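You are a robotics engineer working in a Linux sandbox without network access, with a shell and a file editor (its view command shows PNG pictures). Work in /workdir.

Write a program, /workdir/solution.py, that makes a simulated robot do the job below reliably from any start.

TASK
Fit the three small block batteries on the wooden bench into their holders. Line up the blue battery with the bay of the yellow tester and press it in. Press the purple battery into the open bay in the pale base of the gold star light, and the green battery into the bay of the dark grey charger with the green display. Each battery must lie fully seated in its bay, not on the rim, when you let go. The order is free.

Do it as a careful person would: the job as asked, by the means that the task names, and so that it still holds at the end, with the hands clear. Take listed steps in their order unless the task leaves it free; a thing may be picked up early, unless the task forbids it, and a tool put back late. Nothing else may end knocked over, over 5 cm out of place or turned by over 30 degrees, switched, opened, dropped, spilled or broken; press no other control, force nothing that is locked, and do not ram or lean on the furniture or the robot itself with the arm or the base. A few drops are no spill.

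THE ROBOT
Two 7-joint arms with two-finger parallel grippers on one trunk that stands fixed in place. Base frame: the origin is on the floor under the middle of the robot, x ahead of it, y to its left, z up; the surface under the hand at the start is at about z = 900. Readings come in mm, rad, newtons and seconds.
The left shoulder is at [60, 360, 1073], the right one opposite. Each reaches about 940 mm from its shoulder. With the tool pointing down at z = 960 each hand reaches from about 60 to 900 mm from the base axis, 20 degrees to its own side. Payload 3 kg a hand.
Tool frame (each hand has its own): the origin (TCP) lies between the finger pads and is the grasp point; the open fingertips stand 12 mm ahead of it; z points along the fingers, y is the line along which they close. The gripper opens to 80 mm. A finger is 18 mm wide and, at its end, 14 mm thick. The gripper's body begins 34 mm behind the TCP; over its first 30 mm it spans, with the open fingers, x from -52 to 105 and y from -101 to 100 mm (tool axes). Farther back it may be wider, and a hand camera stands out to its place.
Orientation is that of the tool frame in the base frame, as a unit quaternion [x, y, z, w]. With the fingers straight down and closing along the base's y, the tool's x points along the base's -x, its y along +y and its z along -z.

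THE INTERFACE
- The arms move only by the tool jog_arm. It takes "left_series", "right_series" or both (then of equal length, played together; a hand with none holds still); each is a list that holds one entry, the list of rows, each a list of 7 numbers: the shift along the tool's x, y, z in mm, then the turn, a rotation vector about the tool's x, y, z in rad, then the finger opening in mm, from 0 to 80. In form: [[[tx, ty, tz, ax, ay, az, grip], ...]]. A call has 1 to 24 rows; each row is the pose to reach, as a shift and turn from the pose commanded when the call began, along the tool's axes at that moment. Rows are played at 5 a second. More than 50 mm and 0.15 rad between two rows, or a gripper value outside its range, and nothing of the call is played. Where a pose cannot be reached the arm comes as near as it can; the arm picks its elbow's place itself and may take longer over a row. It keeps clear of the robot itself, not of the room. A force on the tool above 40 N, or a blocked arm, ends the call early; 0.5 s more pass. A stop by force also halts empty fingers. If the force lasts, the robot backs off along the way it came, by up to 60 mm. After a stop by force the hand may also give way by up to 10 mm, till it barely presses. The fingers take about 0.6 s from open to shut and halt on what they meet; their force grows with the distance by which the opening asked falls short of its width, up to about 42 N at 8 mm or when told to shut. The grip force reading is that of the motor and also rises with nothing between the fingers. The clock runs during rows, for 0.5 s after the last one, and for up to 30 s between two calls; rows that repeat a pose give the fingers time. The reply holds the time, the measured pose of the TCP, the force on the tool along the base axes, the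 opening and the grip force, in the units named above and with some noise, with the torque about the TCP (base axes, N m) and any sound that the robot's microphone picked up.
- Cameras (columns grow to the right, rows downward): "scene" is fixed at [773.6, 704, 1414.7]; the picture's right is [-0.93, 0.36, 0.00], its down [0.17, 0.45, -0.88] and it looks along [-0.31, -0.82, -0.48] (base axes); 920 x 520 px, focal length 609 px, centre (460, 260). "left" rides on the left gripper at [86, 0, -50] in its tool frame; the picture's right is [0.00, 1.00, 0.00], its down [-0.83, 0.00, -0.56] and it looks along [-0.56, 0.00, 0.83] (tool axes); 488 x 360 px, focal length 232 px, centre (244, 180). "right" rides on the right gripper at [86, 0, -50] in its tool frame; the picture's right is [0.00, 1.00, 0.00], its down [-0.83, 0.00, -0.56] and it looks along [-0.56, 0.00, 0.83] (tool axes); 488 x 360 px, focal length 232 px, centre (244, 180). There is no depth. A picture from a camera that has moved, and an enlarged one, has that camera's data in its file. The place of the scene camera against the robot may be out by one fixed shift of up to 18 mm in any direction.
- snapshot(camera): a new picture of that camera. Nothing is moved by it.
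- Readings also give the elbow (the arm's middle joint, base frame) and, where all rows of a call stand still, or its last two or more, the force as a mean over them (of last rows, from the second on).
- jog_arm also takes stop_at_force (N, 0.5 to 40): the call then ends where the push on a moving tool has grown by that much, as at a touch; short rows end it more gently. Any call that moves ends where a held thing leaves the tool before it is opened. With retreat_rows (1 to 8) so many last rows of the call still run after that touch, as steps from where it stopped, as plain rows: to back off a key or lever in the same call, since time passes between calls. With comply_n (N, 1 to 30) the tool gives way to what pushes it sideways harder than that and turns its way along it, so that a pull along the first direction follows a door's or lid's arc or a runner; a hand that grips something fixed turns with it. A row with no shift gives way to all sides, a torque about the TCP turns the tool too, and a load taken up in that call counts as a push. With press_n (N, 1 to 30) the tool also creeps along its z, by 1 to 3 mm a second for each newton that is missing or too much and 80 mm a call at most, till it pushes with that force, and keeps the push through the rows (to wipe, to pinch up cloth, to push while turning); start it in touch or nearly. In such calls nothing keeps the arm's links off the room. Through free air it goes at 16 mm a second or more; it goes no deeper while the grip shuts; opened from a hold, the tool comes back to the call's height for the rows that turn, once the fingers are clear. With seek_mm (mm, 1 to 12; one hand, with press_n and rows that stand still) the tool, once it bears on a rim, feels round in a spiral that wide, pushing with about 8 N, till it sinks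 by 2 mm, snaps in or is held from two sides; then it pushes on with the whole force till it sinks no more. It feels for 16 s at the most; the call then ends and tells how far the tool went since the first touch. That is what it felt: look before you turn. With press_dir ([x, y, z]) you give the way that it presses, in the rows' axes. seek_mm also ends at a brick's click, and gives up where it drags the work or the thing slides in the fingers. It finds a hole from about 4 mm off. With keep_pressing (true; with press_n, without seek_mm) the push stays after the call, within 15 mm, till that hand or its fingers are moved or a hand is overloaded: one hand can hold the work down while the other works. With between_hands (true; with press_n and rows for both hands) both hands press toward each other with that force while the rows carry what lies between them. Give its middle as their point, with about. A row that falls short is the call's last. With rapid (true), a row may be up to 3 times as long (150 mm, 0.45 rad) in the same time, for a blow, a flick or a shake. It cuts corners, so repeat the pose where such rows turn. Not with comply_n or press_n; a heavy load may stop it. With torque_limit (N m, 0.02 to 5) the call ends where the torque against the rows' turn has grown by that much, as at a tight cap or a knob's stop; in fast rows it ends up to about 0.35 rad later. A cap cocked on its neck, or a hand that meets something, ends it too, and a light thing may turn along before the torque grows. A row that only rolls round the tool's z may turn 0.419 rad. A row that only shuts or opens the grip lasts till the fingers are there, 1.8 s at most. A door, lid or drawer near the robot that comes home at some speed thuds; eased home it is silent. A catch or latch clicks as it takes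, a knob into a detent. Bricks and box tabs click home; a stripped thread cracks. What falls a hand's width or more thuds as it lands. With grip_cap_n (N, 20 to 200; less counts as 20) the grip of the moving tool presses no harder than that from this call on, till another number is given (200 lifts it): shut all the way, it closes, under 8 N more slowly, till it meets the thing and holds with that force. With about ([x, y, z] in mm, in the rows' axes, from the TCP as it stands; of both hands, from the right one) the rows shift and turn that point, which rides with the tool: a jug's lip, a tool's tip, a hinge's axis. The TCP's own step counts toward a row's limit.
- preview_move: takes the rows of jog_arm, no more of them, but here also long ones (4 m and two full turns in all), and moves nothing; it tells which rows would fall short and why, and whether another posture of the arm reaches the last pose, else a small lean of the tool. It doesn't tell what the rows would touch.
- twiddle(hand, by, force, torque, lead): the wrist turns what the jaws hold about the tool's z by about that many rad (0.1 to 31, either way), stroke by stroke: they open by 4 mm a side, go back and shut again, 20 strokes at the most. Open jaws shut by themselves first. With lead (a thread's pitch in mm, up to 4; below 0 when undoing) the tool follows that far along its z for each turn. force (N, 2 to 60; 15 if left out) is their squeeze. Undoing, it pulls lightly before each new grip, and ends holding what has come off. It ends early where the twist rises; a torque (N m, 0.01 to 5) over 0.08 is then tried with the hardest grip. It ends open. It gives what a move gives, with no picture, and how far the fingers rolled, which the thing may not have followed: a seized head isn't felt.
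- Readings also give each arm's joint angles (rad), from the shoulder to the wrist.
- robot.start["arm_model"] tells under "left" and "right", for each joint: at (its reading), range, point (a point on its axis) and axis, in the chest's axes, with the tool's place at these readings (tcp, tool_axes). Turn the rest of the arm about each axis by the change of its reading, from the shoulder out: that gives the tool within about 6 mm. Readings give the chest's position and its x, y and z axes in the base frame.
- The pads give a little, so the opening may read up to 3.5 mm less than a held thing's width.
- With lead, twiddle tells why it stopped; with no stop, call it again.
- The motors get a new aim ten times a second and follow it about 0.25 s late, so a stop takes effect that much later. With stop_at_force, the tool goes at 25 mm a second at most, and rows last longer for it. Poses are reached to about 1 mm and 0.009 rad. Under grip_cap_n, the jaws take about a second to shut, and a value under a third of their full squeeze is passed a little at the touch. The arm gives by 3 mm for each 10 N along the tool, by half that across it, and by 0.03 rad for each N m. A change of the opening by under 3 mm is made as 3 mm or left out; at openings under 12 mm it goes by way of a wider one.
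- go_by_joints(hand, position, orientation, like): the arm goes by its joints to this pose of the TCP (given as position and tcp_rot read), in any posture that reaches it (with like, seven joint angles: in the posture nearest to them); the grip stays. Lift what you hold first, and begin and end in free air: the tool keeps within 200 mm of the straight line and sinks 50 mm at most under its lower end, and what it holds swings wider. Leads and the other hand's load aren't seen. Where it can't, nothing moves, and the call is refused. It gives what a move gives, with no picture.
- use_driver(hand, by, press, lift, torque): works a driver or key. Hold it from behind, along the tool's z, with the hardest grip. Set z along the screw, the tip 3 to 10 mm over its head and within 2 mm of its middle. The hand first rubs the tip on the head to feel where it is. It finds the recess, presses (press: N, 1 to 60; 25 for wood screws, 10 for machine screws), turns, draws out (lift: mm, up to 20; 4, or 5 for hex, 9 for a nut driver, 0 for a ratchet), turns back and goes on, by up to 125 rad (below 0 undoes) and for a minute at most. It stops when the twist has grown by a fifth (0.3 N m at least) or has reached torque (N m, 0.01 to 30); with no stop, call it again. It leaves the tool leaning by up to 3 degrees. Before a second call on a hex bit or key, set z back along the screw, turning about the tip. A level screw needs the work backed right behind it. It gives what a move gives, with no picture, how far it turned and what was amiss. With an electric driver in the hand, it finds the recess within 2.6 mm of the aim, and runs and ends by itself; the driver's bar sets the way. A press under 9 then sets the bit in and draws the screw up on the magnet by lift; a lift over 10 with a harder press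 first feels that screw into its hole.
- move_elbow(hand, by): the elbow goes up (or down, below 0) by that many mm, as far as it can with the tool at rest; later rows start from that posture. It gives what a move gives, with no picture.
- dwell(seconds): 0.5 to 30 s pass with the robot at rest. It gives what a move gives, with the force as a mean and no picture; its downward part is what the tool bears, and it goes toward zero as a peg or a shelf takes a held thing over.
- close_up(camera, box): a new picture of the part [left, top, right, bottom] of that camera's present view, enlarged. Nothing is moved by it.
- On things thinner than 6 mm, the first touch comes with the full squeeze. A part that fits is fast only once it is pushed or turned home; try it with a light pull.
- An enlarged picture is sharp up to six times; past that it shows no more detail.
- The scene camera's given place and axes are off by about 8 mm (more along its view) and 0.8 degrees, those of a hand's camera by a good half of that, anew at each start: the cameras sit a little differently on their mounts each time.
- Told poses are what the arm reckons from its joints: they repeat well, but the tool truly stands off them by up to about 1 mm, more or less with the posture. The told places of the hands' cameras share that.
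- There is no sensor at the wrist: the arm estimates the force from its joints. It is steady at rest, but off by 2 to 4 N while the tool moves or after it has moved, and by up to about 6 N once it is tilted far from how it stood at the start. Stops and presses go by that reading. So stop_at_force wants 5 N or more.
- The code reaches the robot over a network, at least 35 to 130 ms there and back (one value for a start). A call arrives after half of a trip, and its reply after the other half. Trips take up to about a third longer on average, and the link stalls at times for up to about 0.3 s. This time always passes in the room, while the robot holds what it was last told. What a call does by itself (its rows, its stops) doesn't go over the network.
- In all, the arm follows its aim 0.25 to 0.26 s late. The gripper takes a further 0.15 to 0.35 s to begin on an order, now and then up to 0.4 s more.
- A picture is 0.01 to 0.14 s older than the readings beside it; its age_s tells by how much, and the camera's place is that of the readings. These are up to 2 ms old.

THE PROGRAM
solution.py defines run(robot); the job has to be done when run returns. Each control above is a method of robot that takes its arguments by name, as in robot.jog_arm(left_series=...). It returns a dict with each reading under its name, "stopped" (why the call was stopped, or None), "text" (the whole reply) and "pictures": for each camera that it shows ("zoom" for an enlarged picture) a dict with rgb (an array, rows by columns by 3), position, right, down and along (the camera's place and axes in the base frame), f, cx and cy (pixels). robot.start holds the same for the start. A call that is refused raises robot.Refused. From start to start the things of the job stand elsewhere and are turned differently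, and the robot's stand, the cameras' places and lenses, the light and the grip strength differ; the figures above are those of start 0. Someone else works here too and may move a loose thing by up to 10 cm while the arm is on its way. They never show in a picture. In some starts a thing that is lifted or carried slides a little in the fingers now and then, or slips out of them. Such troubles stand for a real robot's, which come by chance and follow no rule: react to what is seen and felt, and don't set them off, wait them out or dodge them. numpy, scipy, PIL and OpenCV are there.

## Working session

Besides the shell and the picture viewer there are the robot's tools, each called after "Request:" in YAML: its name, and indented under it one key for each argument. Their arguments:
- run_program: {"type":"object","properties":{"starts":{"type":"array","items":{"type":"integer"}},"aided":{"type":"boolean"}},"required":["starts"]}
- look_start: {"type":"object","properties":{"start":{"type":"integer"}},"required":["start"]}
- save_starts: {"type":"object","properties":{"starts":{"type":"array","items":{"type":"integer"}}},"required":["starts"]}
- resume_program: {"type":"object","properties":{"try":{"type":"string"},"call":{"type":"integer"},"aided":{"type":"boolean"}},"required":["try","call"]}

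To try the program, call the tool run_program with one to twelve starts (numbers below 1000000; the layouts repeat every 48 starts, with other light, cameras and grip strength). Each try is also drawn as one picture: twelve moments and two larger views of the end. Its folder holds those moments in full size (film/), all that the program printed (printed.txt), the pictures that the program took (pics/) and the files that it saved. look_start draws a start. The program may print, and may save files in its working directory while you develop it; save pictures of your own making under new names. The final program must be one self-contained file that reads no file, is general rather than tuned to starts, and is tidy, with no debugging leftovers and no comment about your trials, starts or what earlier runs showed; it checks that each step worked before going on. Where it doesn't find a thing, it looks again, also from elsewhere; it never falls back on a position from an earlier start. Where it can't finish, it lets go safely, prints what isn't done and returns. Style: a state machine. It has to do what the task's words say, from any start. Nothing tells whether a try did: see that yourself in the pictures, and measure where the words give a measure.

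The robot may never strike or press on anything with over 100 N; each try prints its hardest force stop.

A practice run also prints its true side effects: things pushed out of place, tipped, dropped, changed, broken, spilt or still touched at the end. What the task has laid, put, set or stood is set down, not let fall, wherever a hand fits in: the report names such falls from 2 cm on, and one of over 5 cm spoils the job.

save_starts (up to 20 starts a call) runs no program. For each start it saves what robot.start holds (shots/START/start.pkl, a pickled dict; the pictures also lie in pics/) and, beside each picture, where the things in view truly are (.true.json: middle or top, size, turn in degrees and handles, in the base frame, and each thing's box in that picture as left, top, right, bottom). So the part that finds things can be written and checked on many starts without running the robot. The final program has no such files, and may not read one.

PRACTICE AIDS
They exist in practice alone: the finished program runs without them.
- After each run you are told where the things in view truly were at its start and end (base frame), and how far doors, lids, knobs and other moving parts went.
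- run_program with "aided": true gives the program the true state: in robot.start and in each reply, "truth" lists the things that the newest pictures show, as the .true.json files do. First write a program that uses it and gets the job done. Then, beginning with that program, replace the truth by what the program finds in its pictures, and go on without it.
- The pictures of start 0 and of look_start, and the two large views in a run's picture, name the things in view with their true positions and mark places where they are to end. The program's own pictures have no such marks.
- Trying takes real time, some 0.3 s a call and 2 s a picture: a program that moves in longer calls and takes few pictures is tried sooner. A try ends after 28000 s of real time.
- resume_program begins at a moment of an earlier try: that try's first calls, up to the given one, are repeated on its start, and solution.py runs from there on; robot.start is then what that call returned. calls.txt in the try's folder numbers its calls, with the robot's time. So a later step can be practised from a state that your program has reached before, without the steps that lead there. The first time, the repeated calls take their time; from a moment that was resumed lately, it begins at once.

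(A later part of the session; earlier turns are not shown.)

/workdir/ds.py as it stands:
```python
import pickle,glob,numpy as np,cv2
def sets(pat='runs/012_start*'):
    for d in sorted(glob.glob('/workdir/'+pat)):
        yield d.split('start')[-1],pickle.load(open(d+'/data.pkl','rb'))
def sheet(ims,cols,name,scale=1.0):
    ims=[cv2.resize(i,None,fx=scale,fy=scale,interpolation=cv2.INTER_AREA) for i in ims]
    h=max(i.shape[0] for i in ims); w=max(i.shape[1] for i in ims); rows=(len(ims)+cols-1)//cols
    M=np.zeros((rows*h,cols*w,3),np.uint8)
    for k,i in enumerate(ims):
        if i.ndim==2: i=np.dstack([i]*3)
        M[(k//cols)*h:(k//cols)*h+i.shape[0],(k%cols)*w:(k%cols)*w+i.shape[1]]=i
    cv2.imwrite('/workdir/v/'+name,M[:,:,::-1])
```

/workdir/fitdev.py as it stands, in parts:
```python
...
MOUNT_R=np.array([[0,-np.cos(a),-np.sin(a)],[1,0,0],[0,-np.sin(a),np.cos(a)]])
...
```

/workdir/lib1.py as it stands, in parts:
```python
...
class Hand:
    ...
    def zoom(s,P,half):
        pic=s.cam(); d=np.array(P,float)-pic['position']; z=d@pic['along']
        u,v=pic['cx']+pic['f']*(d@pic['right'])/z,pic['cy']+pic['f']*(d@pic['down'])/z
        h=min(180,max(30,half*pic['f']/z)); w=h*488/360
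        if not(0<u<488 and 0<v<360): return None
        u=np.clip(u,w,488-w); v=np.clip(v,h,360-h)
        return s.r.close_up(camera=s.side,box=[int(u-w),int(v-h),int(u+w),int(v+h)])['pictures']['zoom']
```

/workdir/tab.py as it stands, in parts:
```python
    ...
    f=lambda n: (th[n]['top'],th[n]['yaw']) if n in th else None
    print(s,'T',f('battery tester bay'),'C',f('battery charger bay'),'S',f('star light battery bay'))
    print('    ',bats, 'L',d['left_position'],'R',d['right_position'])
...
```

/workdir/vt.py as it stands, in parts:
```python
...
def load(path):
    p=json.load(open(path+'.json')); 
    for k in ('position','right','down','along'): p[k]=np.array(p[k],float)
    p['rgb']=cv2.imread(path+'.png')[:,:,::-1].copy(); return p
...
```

View /workdir/v/a.png

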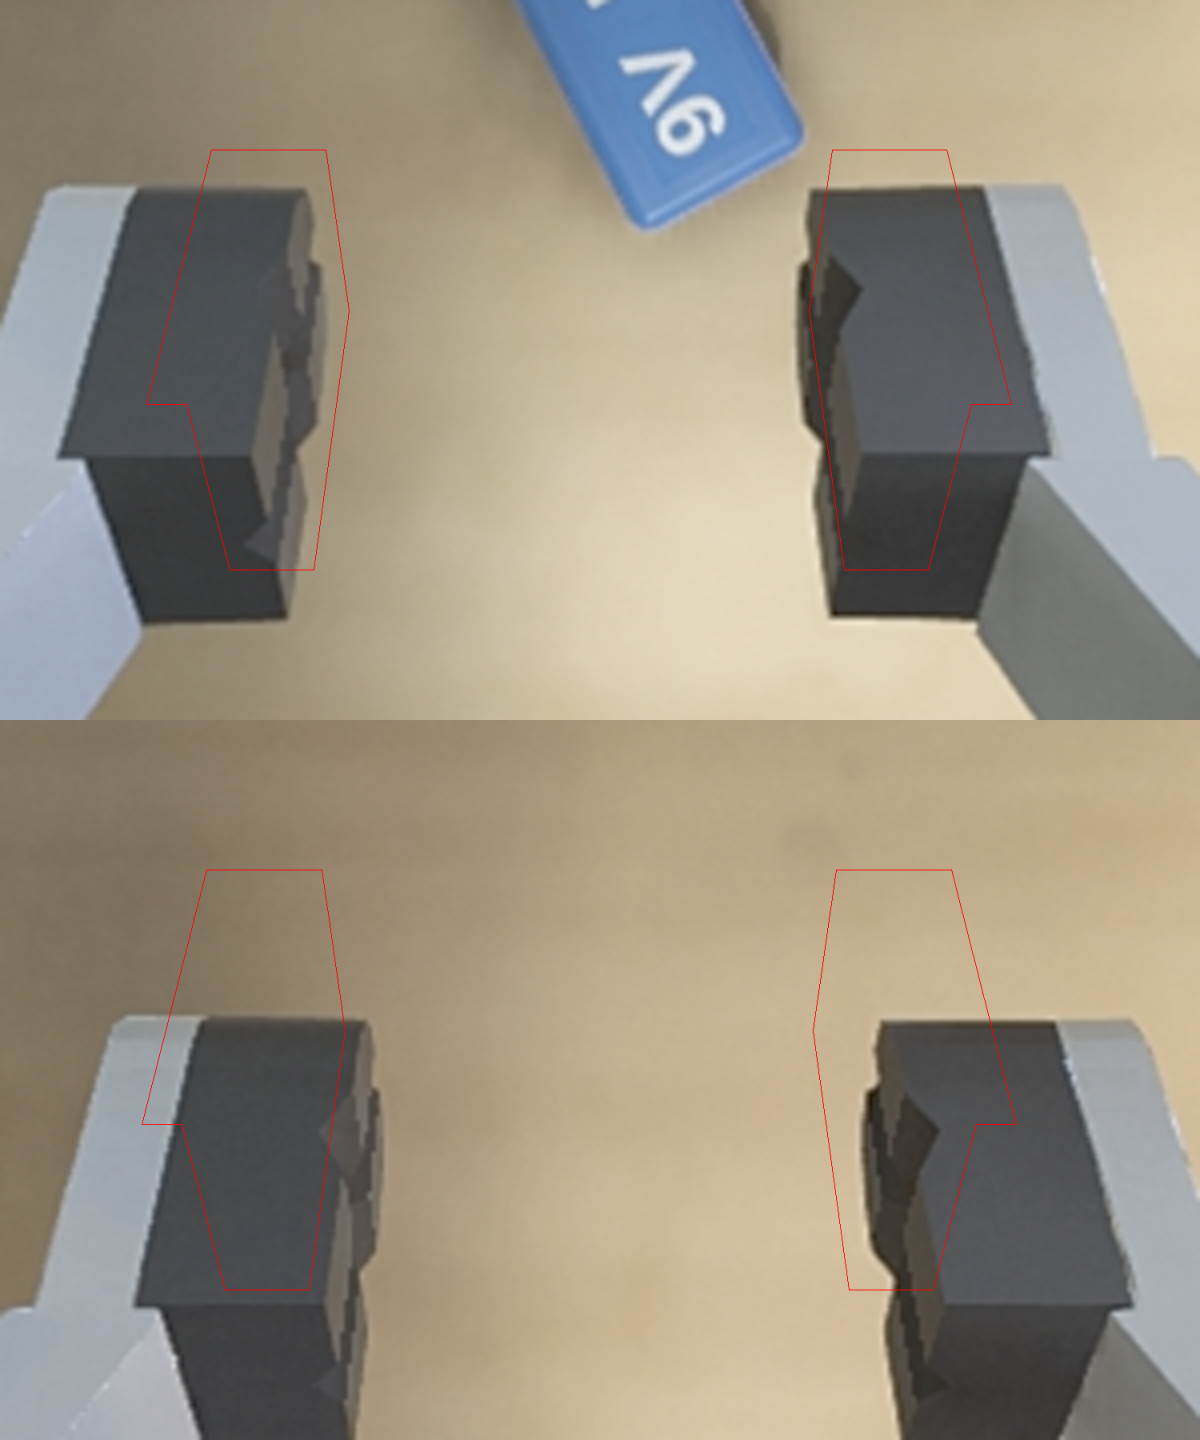

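```bash
cd /workdir && cat > lay.py <<'E'
import json,numpy as np
def layout(s):
    th={}; bats={}
    for c in ['scene','left','right']:
        t=json.load(open(f'/workdir/shots/{s}/pics/000_{c}.true.json'))['things']
        b=[x for x in t if x['name']=='rechargeable battery']
        if len(b)==3: bats=dict(zip(('blue','purple','green'),b))
        for x in t: th[x['name']]=x
    return th,bats
E
cat > t2.py <<'E'
from lay import *
import cv2
im=np.full((700,1500,3),255,np.uint8)
def px(x,y): return (int(520-y),int(200-x))
def box(x0,x1,y0,y1,c): cv2.rectangle(im,px(x0,y0),px(x1,y1),c,2)
box(-120,30,-50,50,(0,200,220)); box(-23-80,-23+40,-260,-160,(80,80,80)); box(-55,105,-630,-430,(150,200,220)); box(50,80,-530-142,-530+142,(0,150,200))
box(-65,100,240,400,(200,200,0)); cv2.circle(im,px(-10,320),40,(0,0,0),2); cv2.circle(im,px(-235,400),40,(0,0,0),2); cv2.circle(im,px(65,-870),80,(0,0,0),2)
cv2.line(im,px(-335,500),px(-335,-950),(0,0,0),1)
for s in range(48):
    th,b=layout(s); T=th['battery tester bay']['top']
    if not b: print('miss',s); continue
    for c,col in(('blue',(255,0,0)),('purple',(200,0,160)),('green',(0,160,0))):
        p=np.array(b[c]['centre'][:2])-T[:2]; a=np.radians(b[c]['yaw']); e=np.array([np.cos(a),np.sin(a)]); n=np.array([-e[1],e[0]])
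        cv2.polylines(im,[np.array([px(*(p+24*i*e+13*j*n)) for i,j in((1,1),(1,-1),(-1,-1),(-1,1))])],True,col,1)
        cv2.line(im,px(*p),px(*(p+24*e)),col,1); cv2.putText(im,str(s),px(*p),0,0.35,col,1)
cv2.imwrite('v/a.png',im)
E
python t2.py; python -c "
from ds import *
S=dict(sets()); ims=[]
for st in ('50','69','87'):
    ims+=[p['rgb'] for p in S[st]['pics'] if p['kind']=='survey']
sheet(ims,2,'b.png',1.3)"
```

```text
(no output)
```

View /workdir/v/a.png

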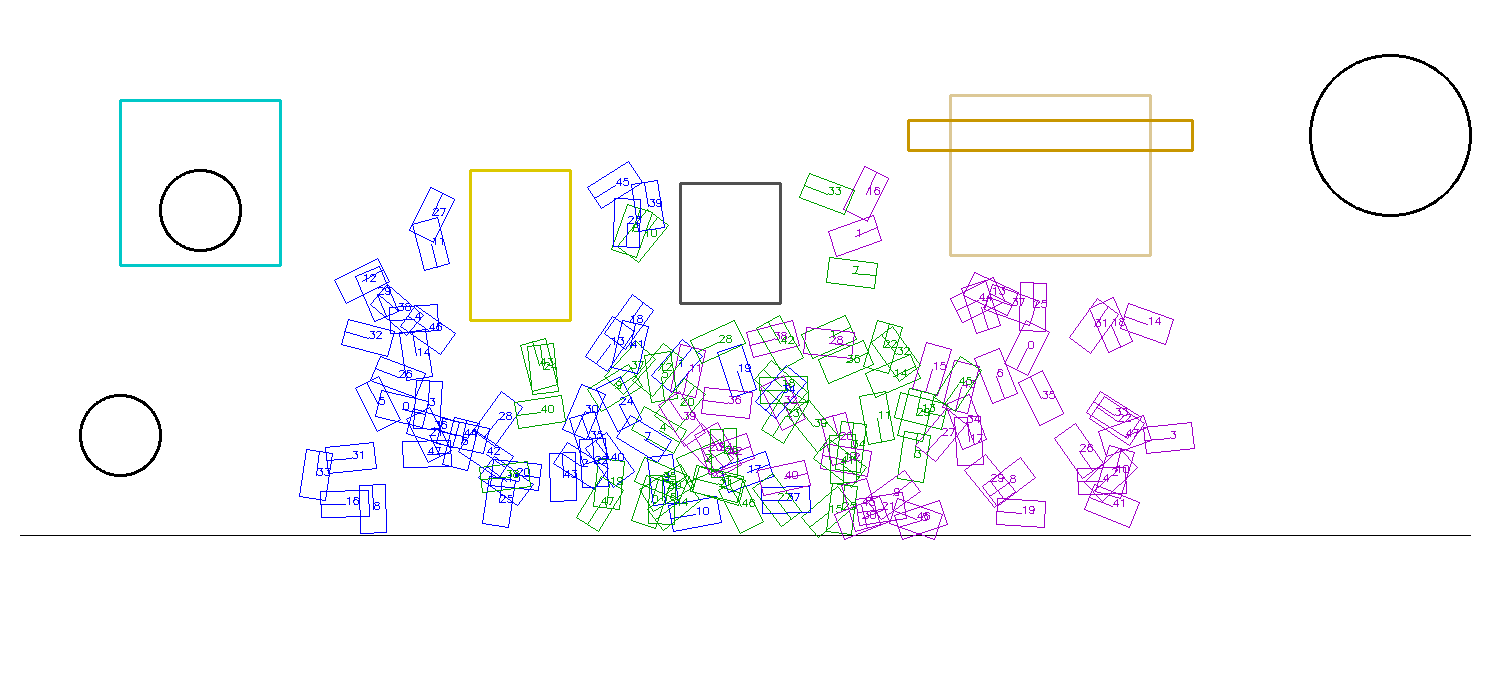

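View /workdir/v/b.png

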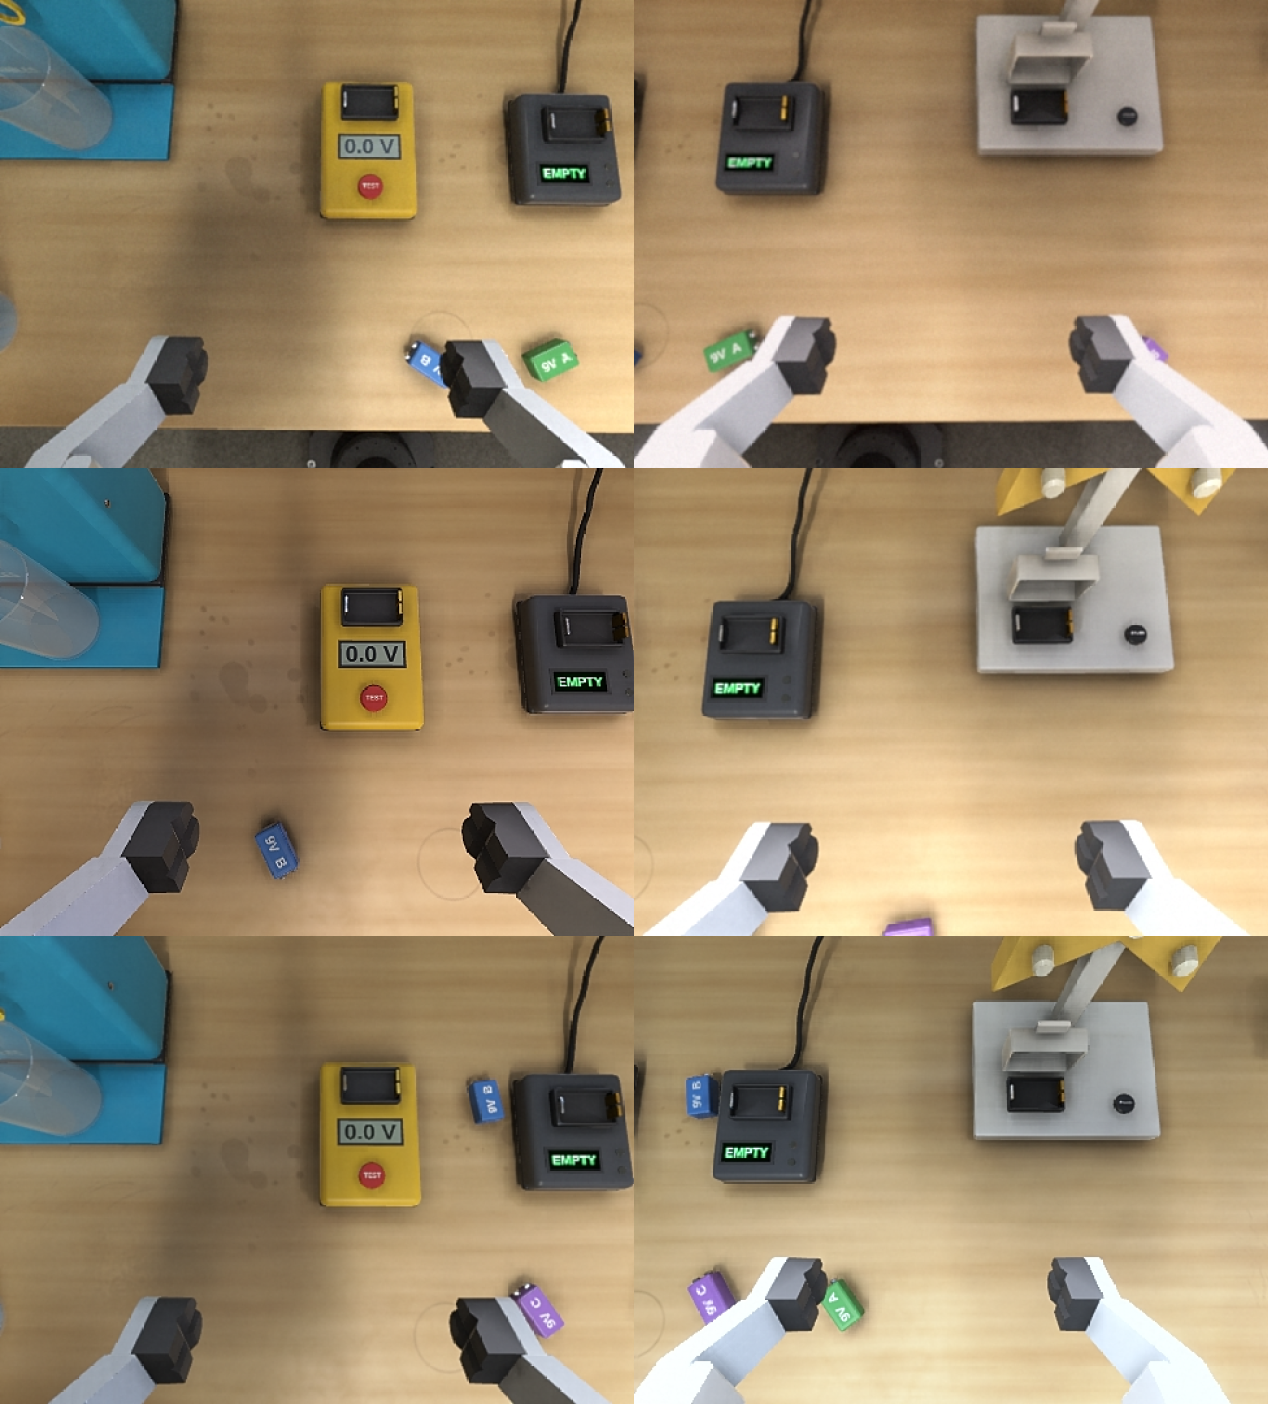

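```bash
cd /workdir && cat > t3.py <<'E'
from ds import *
from fitdev import *
np.set_printoptions(precision=2,suppress=True,linewidth=150)
for s,D in list(sets())[:2]:
    for p in D['pics']:
        ax=np.stack([p['right'],p['down'],p['along']],1)
        print(s,p['side'],p['kind'],p['tR'].T@(p['position']-p['tp']),1000*Rot.from_matrix(MOUNT_R.T@p['tR'].T@ax).as_rotvec(),round(p['f'],1),p.get('age_s'))
print(p.keys(),p['position'],p['right'],p['tp'])
E
python t3.py
```

```text
50 left start [ 86.3   1.  -50.2] [-1.08 -0.38 -0.38] 232.4 0.032
50 right start [ 85.8   0.8 -50.3] [-0.68 -0.76 -0.38] 232.4 0.024
50 left survey [ 85.71  -0.92 -49.9 ] [ 1.38  1.75 -2.08] 232.4 0.024
50 right survey [ 86.61  -0.86 -50.11] [ 0.42 -0.5  -0.69] 232.4 0.029
50 left farbay [ 85.72  -0.92 -49.61] [ 0.97  1.77 -4.75] 950.7 0.037
50 left farbat [ 85.71  -0.82 -49.76] [ 1.06  1.83 -4.66] 1086.5 0.034
50 right farbay [ 86.68  -0.66 -50.05] [ 0.31 -0.32  0.46] 969.3 0.033
50 right farbat [ 86.61  -0.56 -50.11] [ 0.31 -0.31  0.61] 1086.5 0.054
50 right farbay [ 86.61  -0.56 -50.11] [ 0.31 -0.31  0.61] 929.5 0.041
50 right farbat [ 86.61  -0.56 -50.11] [ 0.31 -0.31  0.66] 1080.0 0.028
50 left bay [ 85.88  -1.72 -50.5 ] [ 2.34 -0.57 -1.2 ] 426.8 0.028
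50 left bat [ 86.95   0.01 -49.8 ] [ 0.71  0.18 -0.77] 581.0 0.024
50 left fingers [ 86.11  -1.61 -49.87] [-0.4   0.59 -3.73] 383.8 0.037
50 left fingers [ 86.04  -0.3  -50.23] [-0.25  0.01 -0.6 ] 383.8 0.049
50 right bay [ 86.43  -0.25 -49.65] [ 1.27 -0.6   0.86] 424.7 0.044
50 right bat [ 86.22  -0.64 -50.25] [-0.52 -0.81 -0.66] 578.6 0.027
50 right bay [ 86.26  -0.04 -50.39] [1.58 1.33 0.53] 429.0 0.04
50 right bat [ 86.22  -0.42 -49.94] [-0.47  0.61 -1.5 ] 581.0 0.023
50 right fingers [ 86.46  -0.12 -48.76] [-1.15 -0.59 -0.69] 383.8 0.049
50 right fingers [ 86.11  -0.8  -49.97] [ 0.52  1.13 -1.79] 383.8 0.052
53 left start [ 86.8    0.13 -50.2 ] [-1.22  0.71  0.24] 232.4 0.027
53 right start [ 86.5   0.6 -50.3] [-1.44  0.06  1.41] 232.4 0.02
53 left survey [ 85.57  -0.27 -51.09] [ 2.37 -1.61 -2.33] 232.4 0.035
53 right survey [ 85.46  -0.12 -50.48] [ 0.77 -1.28  0.59] 232.4 0.025
53 left farbay [ 85.88  -0.47 -50.68] [ 0.97 -1.68 -5.63] 950.7 0.026
53 left farbat [ 85.88  -0.47 -50.68] [ 1.07 -1.68 -5.63] 1115.5 0.019
53 right farbay [ 85.46   0.18 -50.34] [ 0.36 -1.12  2.29] 972.8 0.039
53 right farbat [ 85.46   0.08 -50.34] [ 0.26 -1.05  2.43] 1059.0 0.023
53 right farbay [ 85.4    0.08 -50.27] [ 0.06 -0.99  2.63] 937.2 0.049
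53 left farbat [ 85.88  -0.57 -50.68] [ 0.96 -1.64 -5.74] 1130.5 0.05
53 left bay [ 85.09   0.74 -50.86] [ 1.69 -0.33  0.96] 429.0 0.024
53 left bat [ 85.53  -0.28 -50.29] [ 1.5  -0.56  0.49] 578.6 0.038
53 left fingers [ 85.31   0.17 -50.8 ] [0.97 0.27 2.56] 383.8 0.037
53 left fingers [ 85.38   0.2  -50.73] [ 0.67 -1.38  0.67] 383.8 0.029
53 right bay [ 85.87  -0.42 -50.97] [ 1.27 -0.26  1.2 ] 426.3 0.047
53 right bat [ 86.64   0.36 -50.75] [-2.49 -0.15  1.1 ] 581.0 0.023
53 right bay [ 85.89  -0.58 -50.36] [ 0.87 -2.04  0.75] 426.8 0.025
53 right bat [ 85.36   0.19 -50.42] [ 0.36 -1.29  1.83] 578.6 0.045
53 right fingers [ 85.74  -0.24 -50.17] [ 0.2  -1.84  0.99] 383.8 0.043
53 right fingers [ 85.81  -0.3  -50.24] [ 0.3  -0.39  1.53] 383.8 0.049
dict_keys(['kind', 'name', 'side', 'tp', 'tR', 'w', 'position', 'right', 'down', 'along', 'f', 'cx', 'cy', 'age_s', 'rgb']) [ 670.9 -198.5 1124.7] [-0. -1. -0.] [ 640.9 -198.8 1029.9]
```

```bash
cd /workdir && cat > t3.py <<'E'
import pickle
from fitdev import *
np.set_printoptions(precision=3,suppress=True,linewidth=150)
A=[]
for s in range(48):
    d=pickle.load(open(f'shots/{s}/start.pkl','rb'))
    for side in('left','right'):
        p=d['pictures'][side]; R=Rot.from_quat(d[side+'_tcp_rot']).as_matrix()
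        ax=np.stack([p['right'],p['down'],p['along']],1)
        A.append([*(R.T@(p['position']-d[side+'_position'])),*(1000*Rot.from_matrix(MOUNT_R.T@R.T@ax).as_rotvec()),p['f'],p['cx'],p['cy']])
A=np.array(A); print(A.mean(0),A.std(0),A.min(0),A.max(0),sep='\n')
print(d['arm_model']['left'])
E
python t3.py
```

```text
[ 86.22   -0.054 -50.212  -0.42   -0.031   0.082 232.4   244.    180.   ]
[0.599 0.485 0.447 0.875 1.064 1.046 0.    0.    0.   ]
[ 83.7    -1.172 -50.673  -2.724  -2.447  -2.957 232.4   244.    180.   ]
[ 88.5     0.928 -46.4     1.325   2.186   2.773 232.4   244.    180.   ]
{'at': [0.33598, -0.22742, 0.12078, 2.11482, 0.02862, 1.25315, 0.44419], 'range': [[-2.86234, 2.86234], [-1.72788, 1.72788], [-2.86234, 2.86234], [0.10472, 3.03687], [-2.86234, 2.86234], [-0.57596, 3.12414], [-3.64774, 2.07694]], 'point': [[60.0, 360.0, 0.0], [60.0, 360.0, 0.0], [-7.3, 383.5, 307.9], [64.8, 347.8, 326.3], [416.3, 177.7, 284.6], [416.3, 177.7, 284.6], [495.7, 139.9, 177.6]], 'axis': [[0.0, 0.0, -1.0], [0.3296, 0.9441, 0.0], [0.2129, -0.0743, -0.9742], [0.438, 0.8985, 0.0272], [-0.8575, 0.4086, 0.3126], [0.4301, 0.9028, 0.0], [0.0003, -0.0001, 1.0]], 'slides': [False, False, False, False, False, False, False], 'tcp': [495.7, 139.9, 77.6], 'tool_axes': [[-1.0, 0.0004, 0.0003], [0.0004, 1.0, 0.0001], [-0.0003, 0.0001, -1.0]]}
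```

```bash
cd /workdir && cat > vis.py <<'E'
import cv2
import numpy as np
from scipy.ndimage import gaussian_filter1d, map_coordinates
from scipy.optimize import least_squares
from scipy.spatial.transform import Rotation

def frame(position=(0, 0, 0), axes=np.eye(3)):
    matrix = np.eye(4)
    matrix[:3, :3], matrix[:3, 3] = axes, position
    return matrix

def step(six):
    return frame(six[:3], Rotation.from_rotvec(six[3:]).as_matrix())

def step_between(a, b):
    change = np.linalg.inv(a) @ b
    return np.r_[change[:3, 3], Rotation.from_matrix(change[:3, :3]).as_rotvec()]

def flat(position, yaw):
    return step(np.r_[position, 0, 0, np.radians(yaw)])

def place(pose, points):
    return np.asarray(points, float) @ pose[:3, :3].T + pose[:3, 3]

def heading(pose):
    return np.degrees(np.arctan2(pose[1, 0], pose[0, 0]))

def wrap(a):
    return (a + 180) % 360 - 180

CAMERA_MOUNT = frame((86, 0, -50), [[0, -0.8269, -0.5624], [1, 0, 0], [0, -0.5624, 0.8269]])

class View:
    def __init__(self, picture, mount=CAMERA_MOUNT):
        axes = np.stack([picture['right'], picture['down'], picture['along']], axis=1)
        axes = Rotation.from_matrix(axes).as_matrix()
        self.tool = frame(picture['position'], axes) @ np.linalg.inv(CAMERA_MOUNT)
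        self.camera = self.tool @ mount
        self.focal = picture['f']
        self.centre = np.array([picture['cx'], picture['cy']]) - 0.5
        self.rgb = picture['rgb'].astype(np.float32)

    def project(self, points):
        local = (points - self.camera[:3, 3]) @ self.camera[:3, :3]
        return self.centre + self.focal * local[..., :2] / np.maximum(local[..., 2:], 1)

    def ground(self, pixels, height):
        rays = np.insert((pixels - self.centre) / self.focal, 2, 1, axis=-1) @ self.camera[:3, :3].T
        return self.camera[:3, 3] + rays * (height - self.camera[2, 3]) / rays[..., 2:]

    def scale(self, point):
        return self.focal / ((point - self.camera[:3, 3]) @ self.camera[:3, 2])

def sample(image, pixels):
    return map_coordinates(image, [pixels[..., 1], pixels[..., 0]], order=1, cval=np.nan)

def adjust(pose, guess, spread, misfit):
    def residuals(x):
        moved = pose @ step(x)
        error = misfit(moved)
        return np.r_[np.sign(error) * np.sqrt(np.log1p(error ** 2)), step_between(guess, moved) / spread]
    return pose @ step(least_squares(residuals, np.zeros(6), x_scale=[1, 1, 1, .02, .02, .02], diff_step=None, max_nfev=20).x)

def rises(view, image, pose, edges, reach):
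    """edges: (n,3,3) start, end, direction to the brighter side"""
    ends = view.project(place(pose, edges[:, :2]))
    middle = edges[:, :2].mean(1)
    along = ends[:, 1] - ends[:, 0]
    normal = along[:, ::-1] * [1, -1] / np.linalg.norm(along, axis=1, keepdims=True)
    brighter = view.project(place(pose, middle + edges[:, 2])) - view.project(place(pose, middle))
    normal *= np.sign(np.sum(normal * brighter, axis=1, keepdims=True))
    offsets = np.arange(-reach - 2, reach + 2.01, .25)
    points = ends[:, :1] + np.linspace(0, 1, 9)[:, None] * along[:, None]
    profile = sample(image, points[:, :, None] + offsets[:, None] * normal[:, None, None]).mean(1)
    slope = np.nan_to_num(gaussian_filter1d(profile, 2.5, axis=1, order=1))[:, 8:-8] * 4
    offsets = offsets[8:-8]
    best = (slope * (1 - .5 * (offsets / reach) ** 2)).argmax(1)
    return ends.mean(1) + offsets[best, None] * normal, normal, slope[np.arange(len(edges)), best]

def fit_edges(view, image, guess, edges, spread, reaches, start=None, weak=.03):
    pose = guess if start is None else start
    middle = edges[:, :2].mean(1)
    scale = view.scale(place(pose, middle.mean(0)))
    for reach in reaches:
        found, normal, strength = rises(view, image, pose, edges, max(1.5, reach * scale))
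        weight = np.clip(strength / weak - 1, 0, 1)
        misfit = lambda p: np.sum((view.project(place(p, middle)) - found) * normal, axis=1) / scale
        pose = adjust(pose, guess, spread, lambda p: weight * misfit(p) / (reach / 5))
    return pose, np.where(weight > 0, misfit(pose), np.nan), strength

PAD=dict(top=10.5,plate=7.6,rear=5.5,back=-6,back2=-6,inner=0,half=8.75)
def pad_edges(opening,P=PAD):
    h=P['half']
    E = [[(8, 1.5, P['top']), (8, 7, P['top']), (0, 0, 1)],
         [(h, P['plate'], 8), (h, P['plate'], 2), (0, 1, 0)],
         [(h, P['plate'], 2), (h, P['plate'], -4), (0, 1, 0)],
         [(6, P['rear'], -6), (0, P['rear'], -6), (0, 1, 0)],
         [(0, P['rear'], -6), (-7, P['rear'], -6), (0, 1, 0)],
         [(-h, 1, P['back']), (-h, 4.5, P['back']), (0, 0, -1)],
         [(-h, P['inner'], -5), (-h, P['inner'], -1), (0, -1, 0)]]
    E=np.array(E,float); E[:, :2, 1] += opening / 2
    return np.concatenate([E, E * [1, -1, 1]])

def calibrate(picture, opening,P=PAD):
    view = View(picture)
    edges = pad_edges(opening,P)
    to_camera = np.linalg.inv(CAMERA_MOUNT)
    edges = np.concatenate([place(to_camera, edges[:, :2]), edges[:, 2:] @ to_camera[:3, :3].T], axis=1)
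    image = cv2.GaussianBlur(np.log(view.rgb.mean(2) + 10), (0, 0), .7)
    smooth = cv2.GaussianBlur(image, (0, 0), 1)
    shifts = np.stack(np.meshgrid(*[np.arange(-14, 14.1, 1)] * 2, np.arange(-14, 14.1, 2)), -1).reshape(-1, 1, 3)
    middle = edges[:, :2].mean(1)
    level = lambda d: sample(smooth, view.project(place(view.camera, middle + d * edges[:, 2] + shifts)))
    score = np.nan_to_num(np.clip(level(1.5) - level(-1.5), -.2, .4)).mean(1)
    start = view.camera @ frame(shifts[score.argmax(), 0])
    pose, err, st = fit_edges(view, image, view.camera, edges, np.r_[5, 5, 5, .009, .009, .009], (2.5, 1.2, .7), start)
    return CAMERA_MOUNT @ np.linalg.inv(pose) @ view.camera, err, st, score.max()
E
cat > t4.py <<'E'
from ds import *
from vis import *
import time
np.set_printoptions(precision=2,suppress=True,linewidth=190)
E=[];X=[]
for s,D in sets():
  for side in('left','right'):
    for p in D['pics']:
        if p['side']==side and (p['kind']=='survey' or p['kind']=='fingers' and p['w']<50):
            t=time.time(); m,err,st,sc=calibrate(p,p['w'] if p['w']<50 else 80); x=step_between(CAMERA_MOUNT,m); x[3:]*=1000
            if s in('50','53','87'): print(s,side,p['kind'],x,round(sc,2),err,round(time.time()-t,2))
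            E.append(err);X.append(x)
E=np.array(E);X=np.array(X)
for k in(0,1): print(np.nanmedian(E[k::2],0),np.nanstd(E[k::2],0),X[k::2].mean(0),X[k::2].std(0),sep='\n')
print((X[::2]-X[1::2]).std(0))
E
python t4.py
```

```text
50 left survey [-2.12 -1.53  1.16 -1.27 -3.9  -8.75] 0.38 [ 0.2   0.04 -0.16 -0.04  0.04  0.71 -0.53  0.05 -0.05 -0.15  0.04  0.04   nan -0.45] 0.07
50 left fingers [-2.16 -0.12  5.13  0.27 -1.62 -7.25] 0.39 [ 0.09 -0.04 -0.1   0.02  0.06   nan -0.55 -0.04  0.03 -0.02 -0.03 -0.02   nan -0.47] 0.06
50 right survey [-0.5   5.21  1.8  -2.63  1.56  4.27] 0.39 [ 0.08 -0.04 -0.13  0.03  0.03  0.67 -0.42  0.1  -0.03 -0.04  0.01  0.    0.75 -0.42] 0.05
50 right fingers [-0.71  6.22  5.62 -1.62  2.37  2.72] 0.4 [-0.03  0.   -0.05 -0.01  0.04   nan -0.52  0.01 -0.01  0.04 -0.03 -0.03   nan -0.45] 0.05
53 left survey [ 0.99  0.75  8.55 -1.62  1.94  1.17] 0.37 [ 0.25 -0.03 -0.11 -0.01  0.08   nan -0.55  0.23 -0.03 -0.03  0.01  0.01  0.66 -0.54] 0.06
53 left fingers [ 1.03  1.71 11.68 -0.12  0.62  1.58] 0.4 [ 0.03 -0.   -0.05 -0.04  0.06   nan -0.65  0.05 -0.14 -0.09  0.04  0.03   nan -0.09] 0.05
53 right survey [ 2.86 -2.56 11.85  1.01 -1.03 -1.76] 0.36 [ 0.03 -0.02 -0.03  0.    0.01   nan -0.61  0.19 -0.06 -0.05  0.03  0.03   nan -0.51] 0.06
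53 right fingers [ 2.74 -1.42 14.78  1.71 -0.84  0.19] 0.4 [ 0.02 -0.01 -0.02 -0.01 -0.01   nan -0.66  0.05 -0.1  -0.09  0.04  0.04   nan -0.53] 0.05
87 left survey [-2.49 -5.71  7.83  0.27 -1.38 -0.11] 0.4 [ 0.17 -0.   -0.18  0.01  0.01  0.71 -0.58  0.13 -0.04 -0.04  0.01  0.01  0.66 -0.63] 0.05
87 left fingers [-2.55 -4.23 11.35  1.02 -0.19 -2.14] 0.4 [ 0.09 -0.09 -0.1   0.02  0.1    nan -0.53  0.02 -0.03 -0.02 -0.02  0.03   nan -0.62] 0.05
87 right survey [ 4.69  2.02 -3.61 -2.75  0.68  0.41] 0.39 [ 0.01 -0.   -0.01 -0.01 -0.01  0.7  -0.57  0.14 -0.04 -0.04  0.02  0.01  0.65 -0.54] 0.04
87 right fingers [ 4.46  3.34  0.77 -1.   -0.09  1.27] 0.38 [-0.01  0.08  0.07 -0.09 -0.08   nan -0.69 -0.01 -0.05 -0.04  0.03  0.02   nan -0.5 ] 0.05
[ 0.07 -0.02 -0.07 -0.    0.03  0.7  -0.57  0.09 -0.03 -0.04  0.01  0.01  0.69 -0.54]
[0.08 0.02 0.05 0.03 0.04 0.02 0.07 0.06 0.03 0.05 0.02 0.03 0.24 0.09]
[ 0.56  0.14  3.3  -1.29  0.43  0.24]
[2.34 2.48 5.54 1.46 1.95 4.07]
[-0.   -0.   -0.02 -0.02  0.01   nan -0.61  0.01 -0.03 -0.02  0.02  0.     nan -0.51]
[0.05 0.06 0.05 0.04 0.05  nan 0.05 0.04 0.05 0.06 0.05 0.04  nan 0.2 ]
[0.5  1.37 7.   0.04 0.82 0.81]
[2.32 2.36 5.18 0.93 1.57 3.36]
[0.12 0.18 0.38 1.06 1.28 1.74]/workdir/t4.py:14: RuntimeWarning: All-NaN slice encountered
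  for k in(0,1): print(np.nanmedian(E[k::2],0),np.nanstd(E[k::2],0),X[k::2].mean(0),X[k::2].std(0),sep='\n')
numpy/lib/_nanfunctions_impl.py:2015: RuntimeWarning: Degrees of freedom <= 0 for slice.
  var = nanvar(a, axis=axis, dtype=dtype, out=out, ddof=ddof,
```

```bash
cd /workdir && cat > t4.py <<'E'
from ds import *
from vis import *
import time,sys
np.set_printoptions(precision=2,suppress=True,linewidth=190)
S=list(sets())
def run(P):
  E=[];X=[]
  for s,D in S:
   for side in('left','right'):
    for p in D['pics']:
        if p['side']==side and (p['kind']=='survey' or p['kind']=='fingers' and p['w']<50):
            t=time.time(); m,err,st,sc=calibrate(p,30 if p['w']<50 else 80,P); x=step_between(CAMERA_MOUNT,m); x[3:]*=1000
            E.append(err);X.append(x)
  E=np.array(E);X=np.array(X)
  for k in(0,1): print(np.nanmedian(E[k::2],0),np.nanstd(E[k::2],0),X[k::2].mean(0),X[k::2].std(0),sep='\n')
  print((X[::2]-X[1::2]).std(0)); print()
run(dict(top=10.5,plate=9.1,rear=7.0,back=-6,inner=2.0,half=8.75))
run(dict(top=10.5,plate=9.1,rear=7.0,back=-6,inner=1.0,half=8.75))
E
python t4.py 2>/dev/null
```

```text
[-0.02  0.06  0.01 -0.04 -0.02  0.7  -0.08 -0.03  0.03  0.   -0.03 -0.03  0.72 -0.02]
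[0.05 0.03 0.04 0.03 0.03 0.04 0.23 0.04 0.03 0.04 0.02 0.03 0.05 0.1 ]
[ 0.58 -0.82  0.84 -0.46  0.49  0.49]
[2.48 2.48 5.71 1.89 2.05 4.31]
[-0.16  0.09  0.07 -0.07 -0.03  0.56 -0.5  -0.12  0.08  0.09 -0.05 -0.05  0.76 -0.64]
[0.17 0.09 0.1  0.04 0.02 0.22 0.22 0.12 0.05 0.06 0.02 0.02 0.   0.03]
[ 0.53 -0.44  2.08  0.85  0.51  0.08]
[2.43 2.47 5.59 1.31 0.84 1.71]
[0.11 0.21 0.45 0.99 1.82 4.37]

[-0.04  0.04 -0.01 -0.04 -0.04  0.72 -0.59 -0.03  0.02  0.01 -0.02 -0.02  0.69 -0.55]
[0.07 0.03 0.05 0.03 0.04 0.04 0.07 0.04 0.03 0.03 0.03 0.03 0.05 0.17]
[ 0.61 -0.84  0.84 -0.57  0.26  0.43]
[2.45 2.52 5.69 1.79 2.24 4.32]
[-0.24  0.07  0.06 -0.08 -0.04  0.76 -0.62 -0.17  0.04  0.05 -0.05 -0.06  0.82 -0.38]
[0.18 0.08 0.08 0.04 0.03 0.16 0.2  0.13 0.03 0.04 0.03 0.03 0.   0.22]
[ 0.54 -0.54  2.03  0.65  0.48  0.22]
[2.4  2.45 5.6  1.35 0.96 2.02]
[0.14 0.23 0.46 0.84 2.25 5.45]
```

```bash
cd /workdir && sed -i '$d' t4.py && sed -i '$d' t4.py && cat >> t4.py <<'E'
run(dict(top=10.5,plate=9.05,rear=7.0,back=-4.5,inner=0.2,half=8.75))
run(dict(top=10.5,plate=9.05,rear=7.0,back=-3.5,inner=0.0,half=8.75))
P=dict(top=10.5,plate=9.05,rear=7.0,back=-4.5,inner=0.2,half=8.75)
ims=[]
for st in('53','87'):
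    p=[p for p in dict(S)[st]['pics'] if p['kind']=='fingers'][1]
    m=calibrate(p,30,P)[0]; v=View(p,m); im=cv2.resize(p['rgb'][160:360,90:410],None,fx=4,fy=4,interpolation=cv2.INTER_CUBIC)
    im=(255*(im/255.)**0.7).astype(np.uint8)
    for e in pad_edges(30,P):
        uv=(v.project(place(v.tool,e[:2]))-[90,160]+.5)*4
        cv2.polylines(im,[uv.astype(np.int32)],False,(255,0,0),1)
    ims.append(im)
sheet(ims,1,'a.png',0.7)
E
python t4.py 2>/dev/null
```

```text
[-0.07  0.01 -0.06  0.    0.02 -0.16 -0.12 -0.05 -0.01 -0.03  0.    0.01 -0.22 -0.13]
[0.08 0.02 0.04 0.03 0.03 0.14 0.09 0.06 0.03 0.04 0.03 0.04 0.11 0.07]
[ 0.6  -0.61  0.76  2.47  0.32  0.23]
[2.45 2.53 5.7  1.73 1.86 4.14]
[-0.15  0.08  0.05 -0.1  -0.07  0.02 -0.22 -0.13  0.06  0.06 -0.07 -0.09  0.01 -0.14]
[0.12 0.05 0.05 0.05 0.04 0.04 0.09 0.09 0.03 0.04 0.06 0.05 0.06 0.13]
[ 0.52 -0.47  2.07  0.13  0.8   0.31]
[2.45 2.46 5.62 2.16 1.68 3.46]
[0.12 0.16 0.51 1.7  1.16 2.1 ]

[-0.05  0.02 -0.01 -0.01 -0.   -0.65 -0.04 -0.03  0.02  0.   -0.01 -0.   -0.66 -0.01]
[0.07 0.02 0.04 0.03 0.04 0.22 0.09 0.04 0.02 0.04 0.02 0.04 0.03 0.07]
[ 0.57 -0.65  0.82  1.41  0.44  0.16]
[2.43 2.54 5.71 1.22 1.94 4.09]
[-0.35  0.04  0.01 -0.03  0.01 -0.51 -0.02 -0.23  0.01  0.04 -0.   -0.   -0.56 -0.  ]
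[0.19 0.04 0.04 0.05 0.05 0.18 0.07 0.17 0.05 0.04 0.06 0.06 0.13 0.09]
[ 0.51 -0.49  2.05  2.29  0.09 -1.52]
[2.43 2.43 5.64 1.01 0.79 1.76]
[0.14 0.3  0.5  0.93 2.2  3.63]
```

View /workdir/v/a.png

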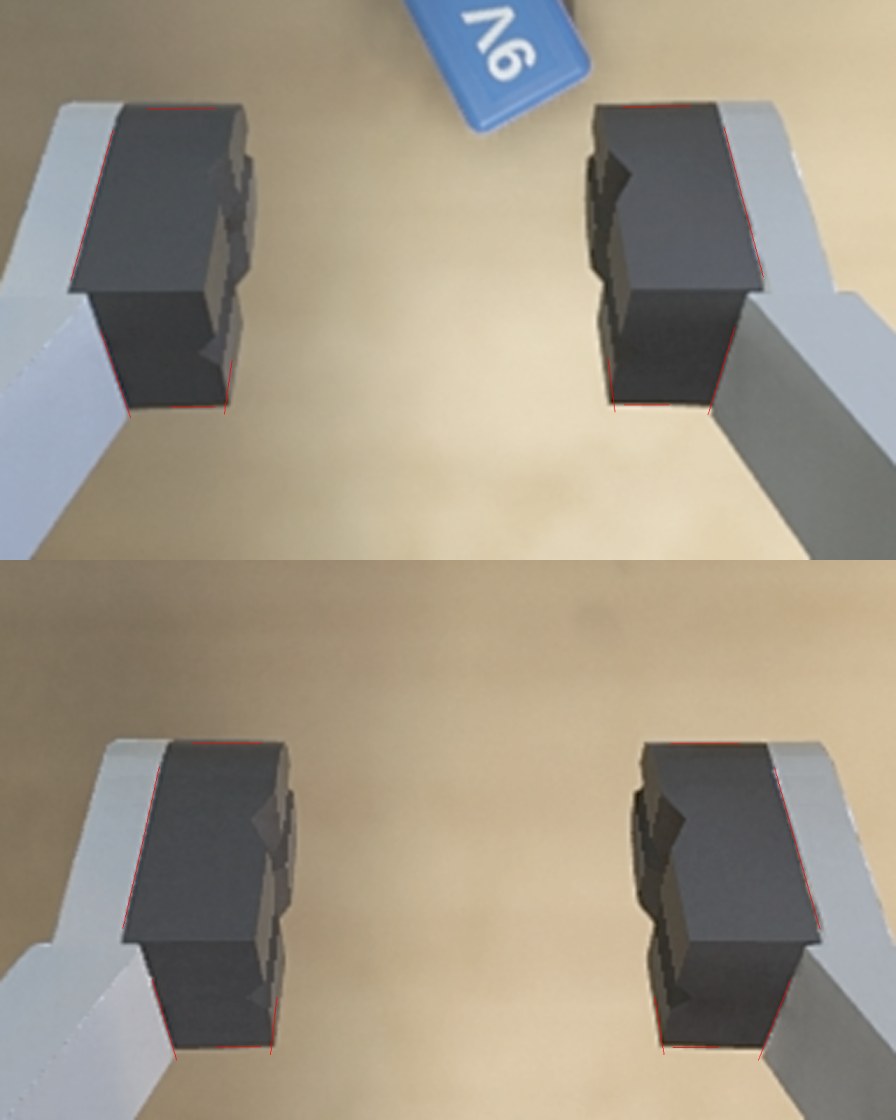

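```bash
cd /workdir && sed -i 's/^PAD=.*/PAD=dict(top=10.5,plate=9.05,rear=7.0,back=-4.7,inner=0.05,half=8.75)/; s/(-7, P\[.rear.\], -6)/(-5.5, P["rear"], -6)/; s/(-h, P\[.inner.\], -5)/(-h, P["inner"], -4)/' vis.py && cat > t5.py <<'E'
from ds import *
from vis import *
np.set_printoptions(precision=2,suppress=True,linewidth=190)
ims=[]
for s,D in sets():
    out=[]
    for p in D['pics']:
        if p['kind'] in('farbat','bat'):
            hsv=cv2.cvtColor(p['rgb'].astype(np.float32)/255,cv2.COLOR_RGB2HSV)
            lo,hi=dict(blue=(190,240),purple=(245,310),green=(85,165))[p['name']]
            m=(hsv[...,0]>lo)&(hsv[...,0]<hi)&(hsv[...,1]>.25)&(hsv[...,2]>.15)
            if m.sum()>500: out.append((p['name'][0],*np.round(np.median(hsv[m],0),2).tolist()))
            if p['kind']=='bat': ims.append(p['rgb'])
    print(s,' '.join('%s %d %.2f %.2f |'%o for o in sorted(out)))
sheet(ims[:20],5,'a.png',0.62)
E
python t5.py
```

```text
50 b 214 0.56 0.76 | b 216 0.58 0.59 | g 123 0.46 0.55 | g 125 0.45 0.62 | p 276 0.44 0.67 | p 276 0.40 0.82 |
53 b 216 0.55 0.67 | b 216 0.65 0.51 | g 132 0.50 0.73 | g 132 0.38 0.65 | p 270 0.44 0.74 | p 272 0.37 0.95 |
56 b 217 0.57 0.36 | g 123 0.44 0.53 | p 272 0.42 0.85 | p 276 0.37 0.99 |
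59 b 216 0.63 0.62 | g 123 0.43 0.79 | g 124 0.35 0.65 | p 270 0.44 0.76 | p 275 0.40 0.68 |
62 b 217 0.62 0.59 | b 218 0.49 0.73 | g 125 0.45 0.75 | g 126 0.42 0.85 | p 273 0.42 0.87 | p 274 0.42 0.69 |
64 b 215 0.60 0.54 | b 217 0.54 0.38 | g 117 0.41 0.60 | g 122 0.41 0.80 | p 284 0.37 0.54 |
69 b 217 0.58 0.55 | b 218 0.52 0.60 | g 128 0.49 0.56 | p 271 0.43 0.87 | p 281 0.38 0.70 |
71 b 215 0.60 0.64 | g 126 0.47 0.74 | g 128 0.48 0.53 | p 270 0.41 0.69 | p 271 0.42 0.79 |
73 b 216 0.58 0.66 | b 217 0.48 0.69 | g 130 0.40 0.79 | g 131 0.43 0.65 | p 266 0.47 0.62 |
81 b 215 0.58 0.61 | b 218 0.50 0.43 | g 121 0.45 0.57 | p 273 0.43 0.87 | p 273 0.40 0.74 |
87 b 215 0.62 0.71 | g 133 0.44 0.80 | g 136 0.43 0.65 | p 262 0.40 0.75 | p 264 0.46 0.64 |
93 b 216 0.61 0.68 | g 129 0.42 0.74 | g 129 0.46 0.79 | p 267 0.36 0.95 | p 268 0.40 0.78 |
```

View /workdir/v/a.png

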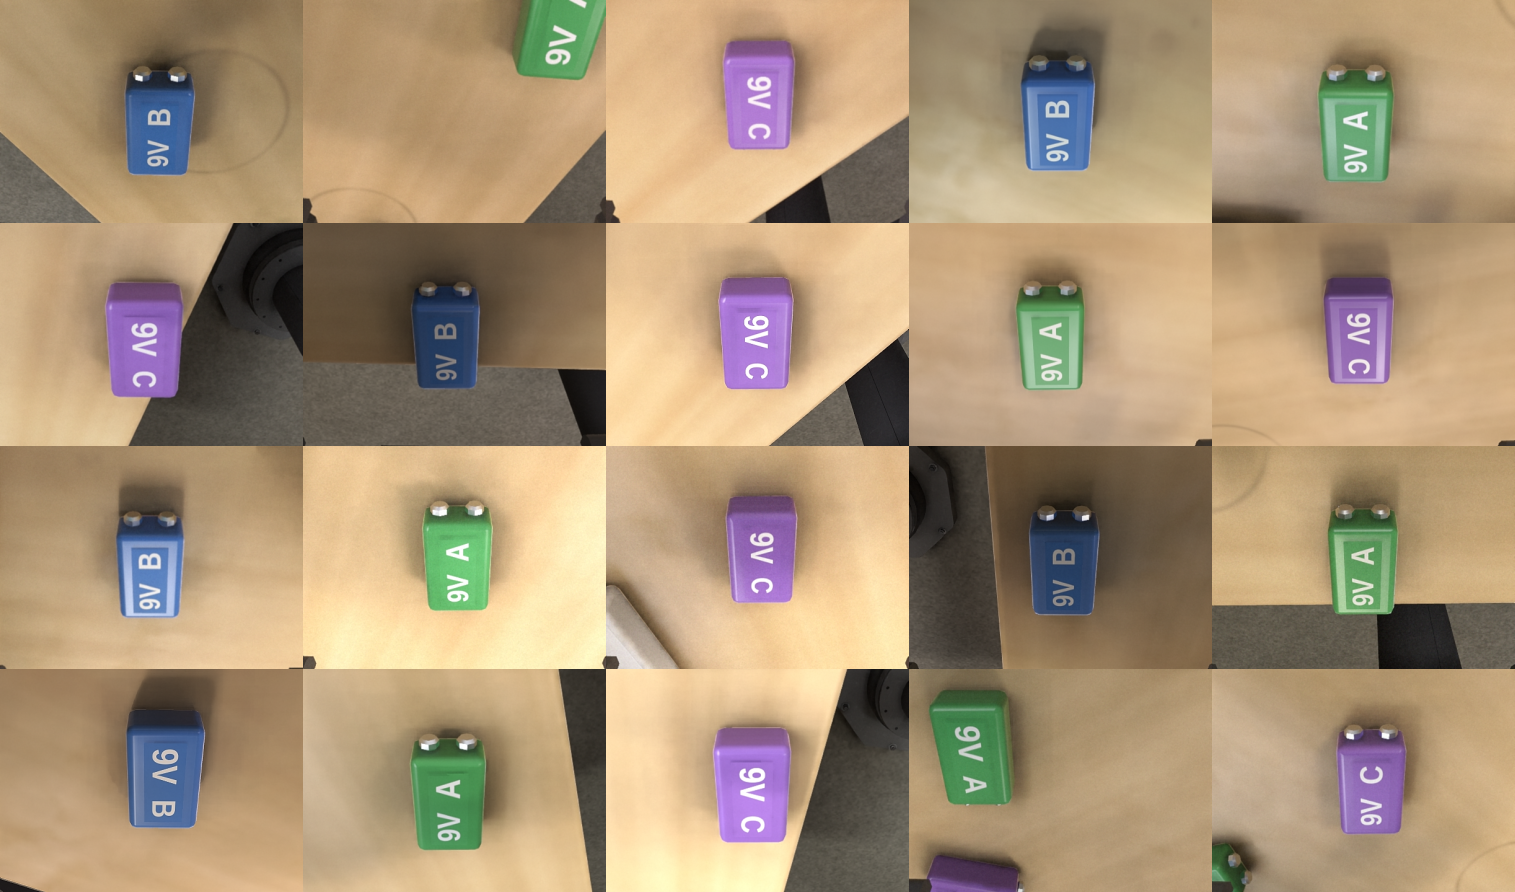

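```bash
cd /workdir && ls runs/011_start13/pics | grep zoom.png | head -30; python - <<'E'
import glob,cv2
from ds import sheet
ims=[cv2.imread(f)[:,:,::-1] for f in sorted(glob.glob('runs/011_start13/pics/*zoom.png'))]
print(len(ims)); sheet(ims[:12],4,'a.png',0.8)
E
```

```text
015_zoom.png
020_zoom.png
027_zoom.png
031_zoom.png
038_zoom.png
043_zoom.png
054_zoom.png
059_zoom.png
066_zoom.png
070_zoom.png
082_zoom.png
086_zoom.png
094_zoom.png
097_zoom.png
107_zoom.png
113_zoom.png
114_zoom.png
122_zoom.png
129_zoom.png
143_zoom.png
146_zoom.png
147_zoom.png
154_zoom.png
161_zoom.png
24
```

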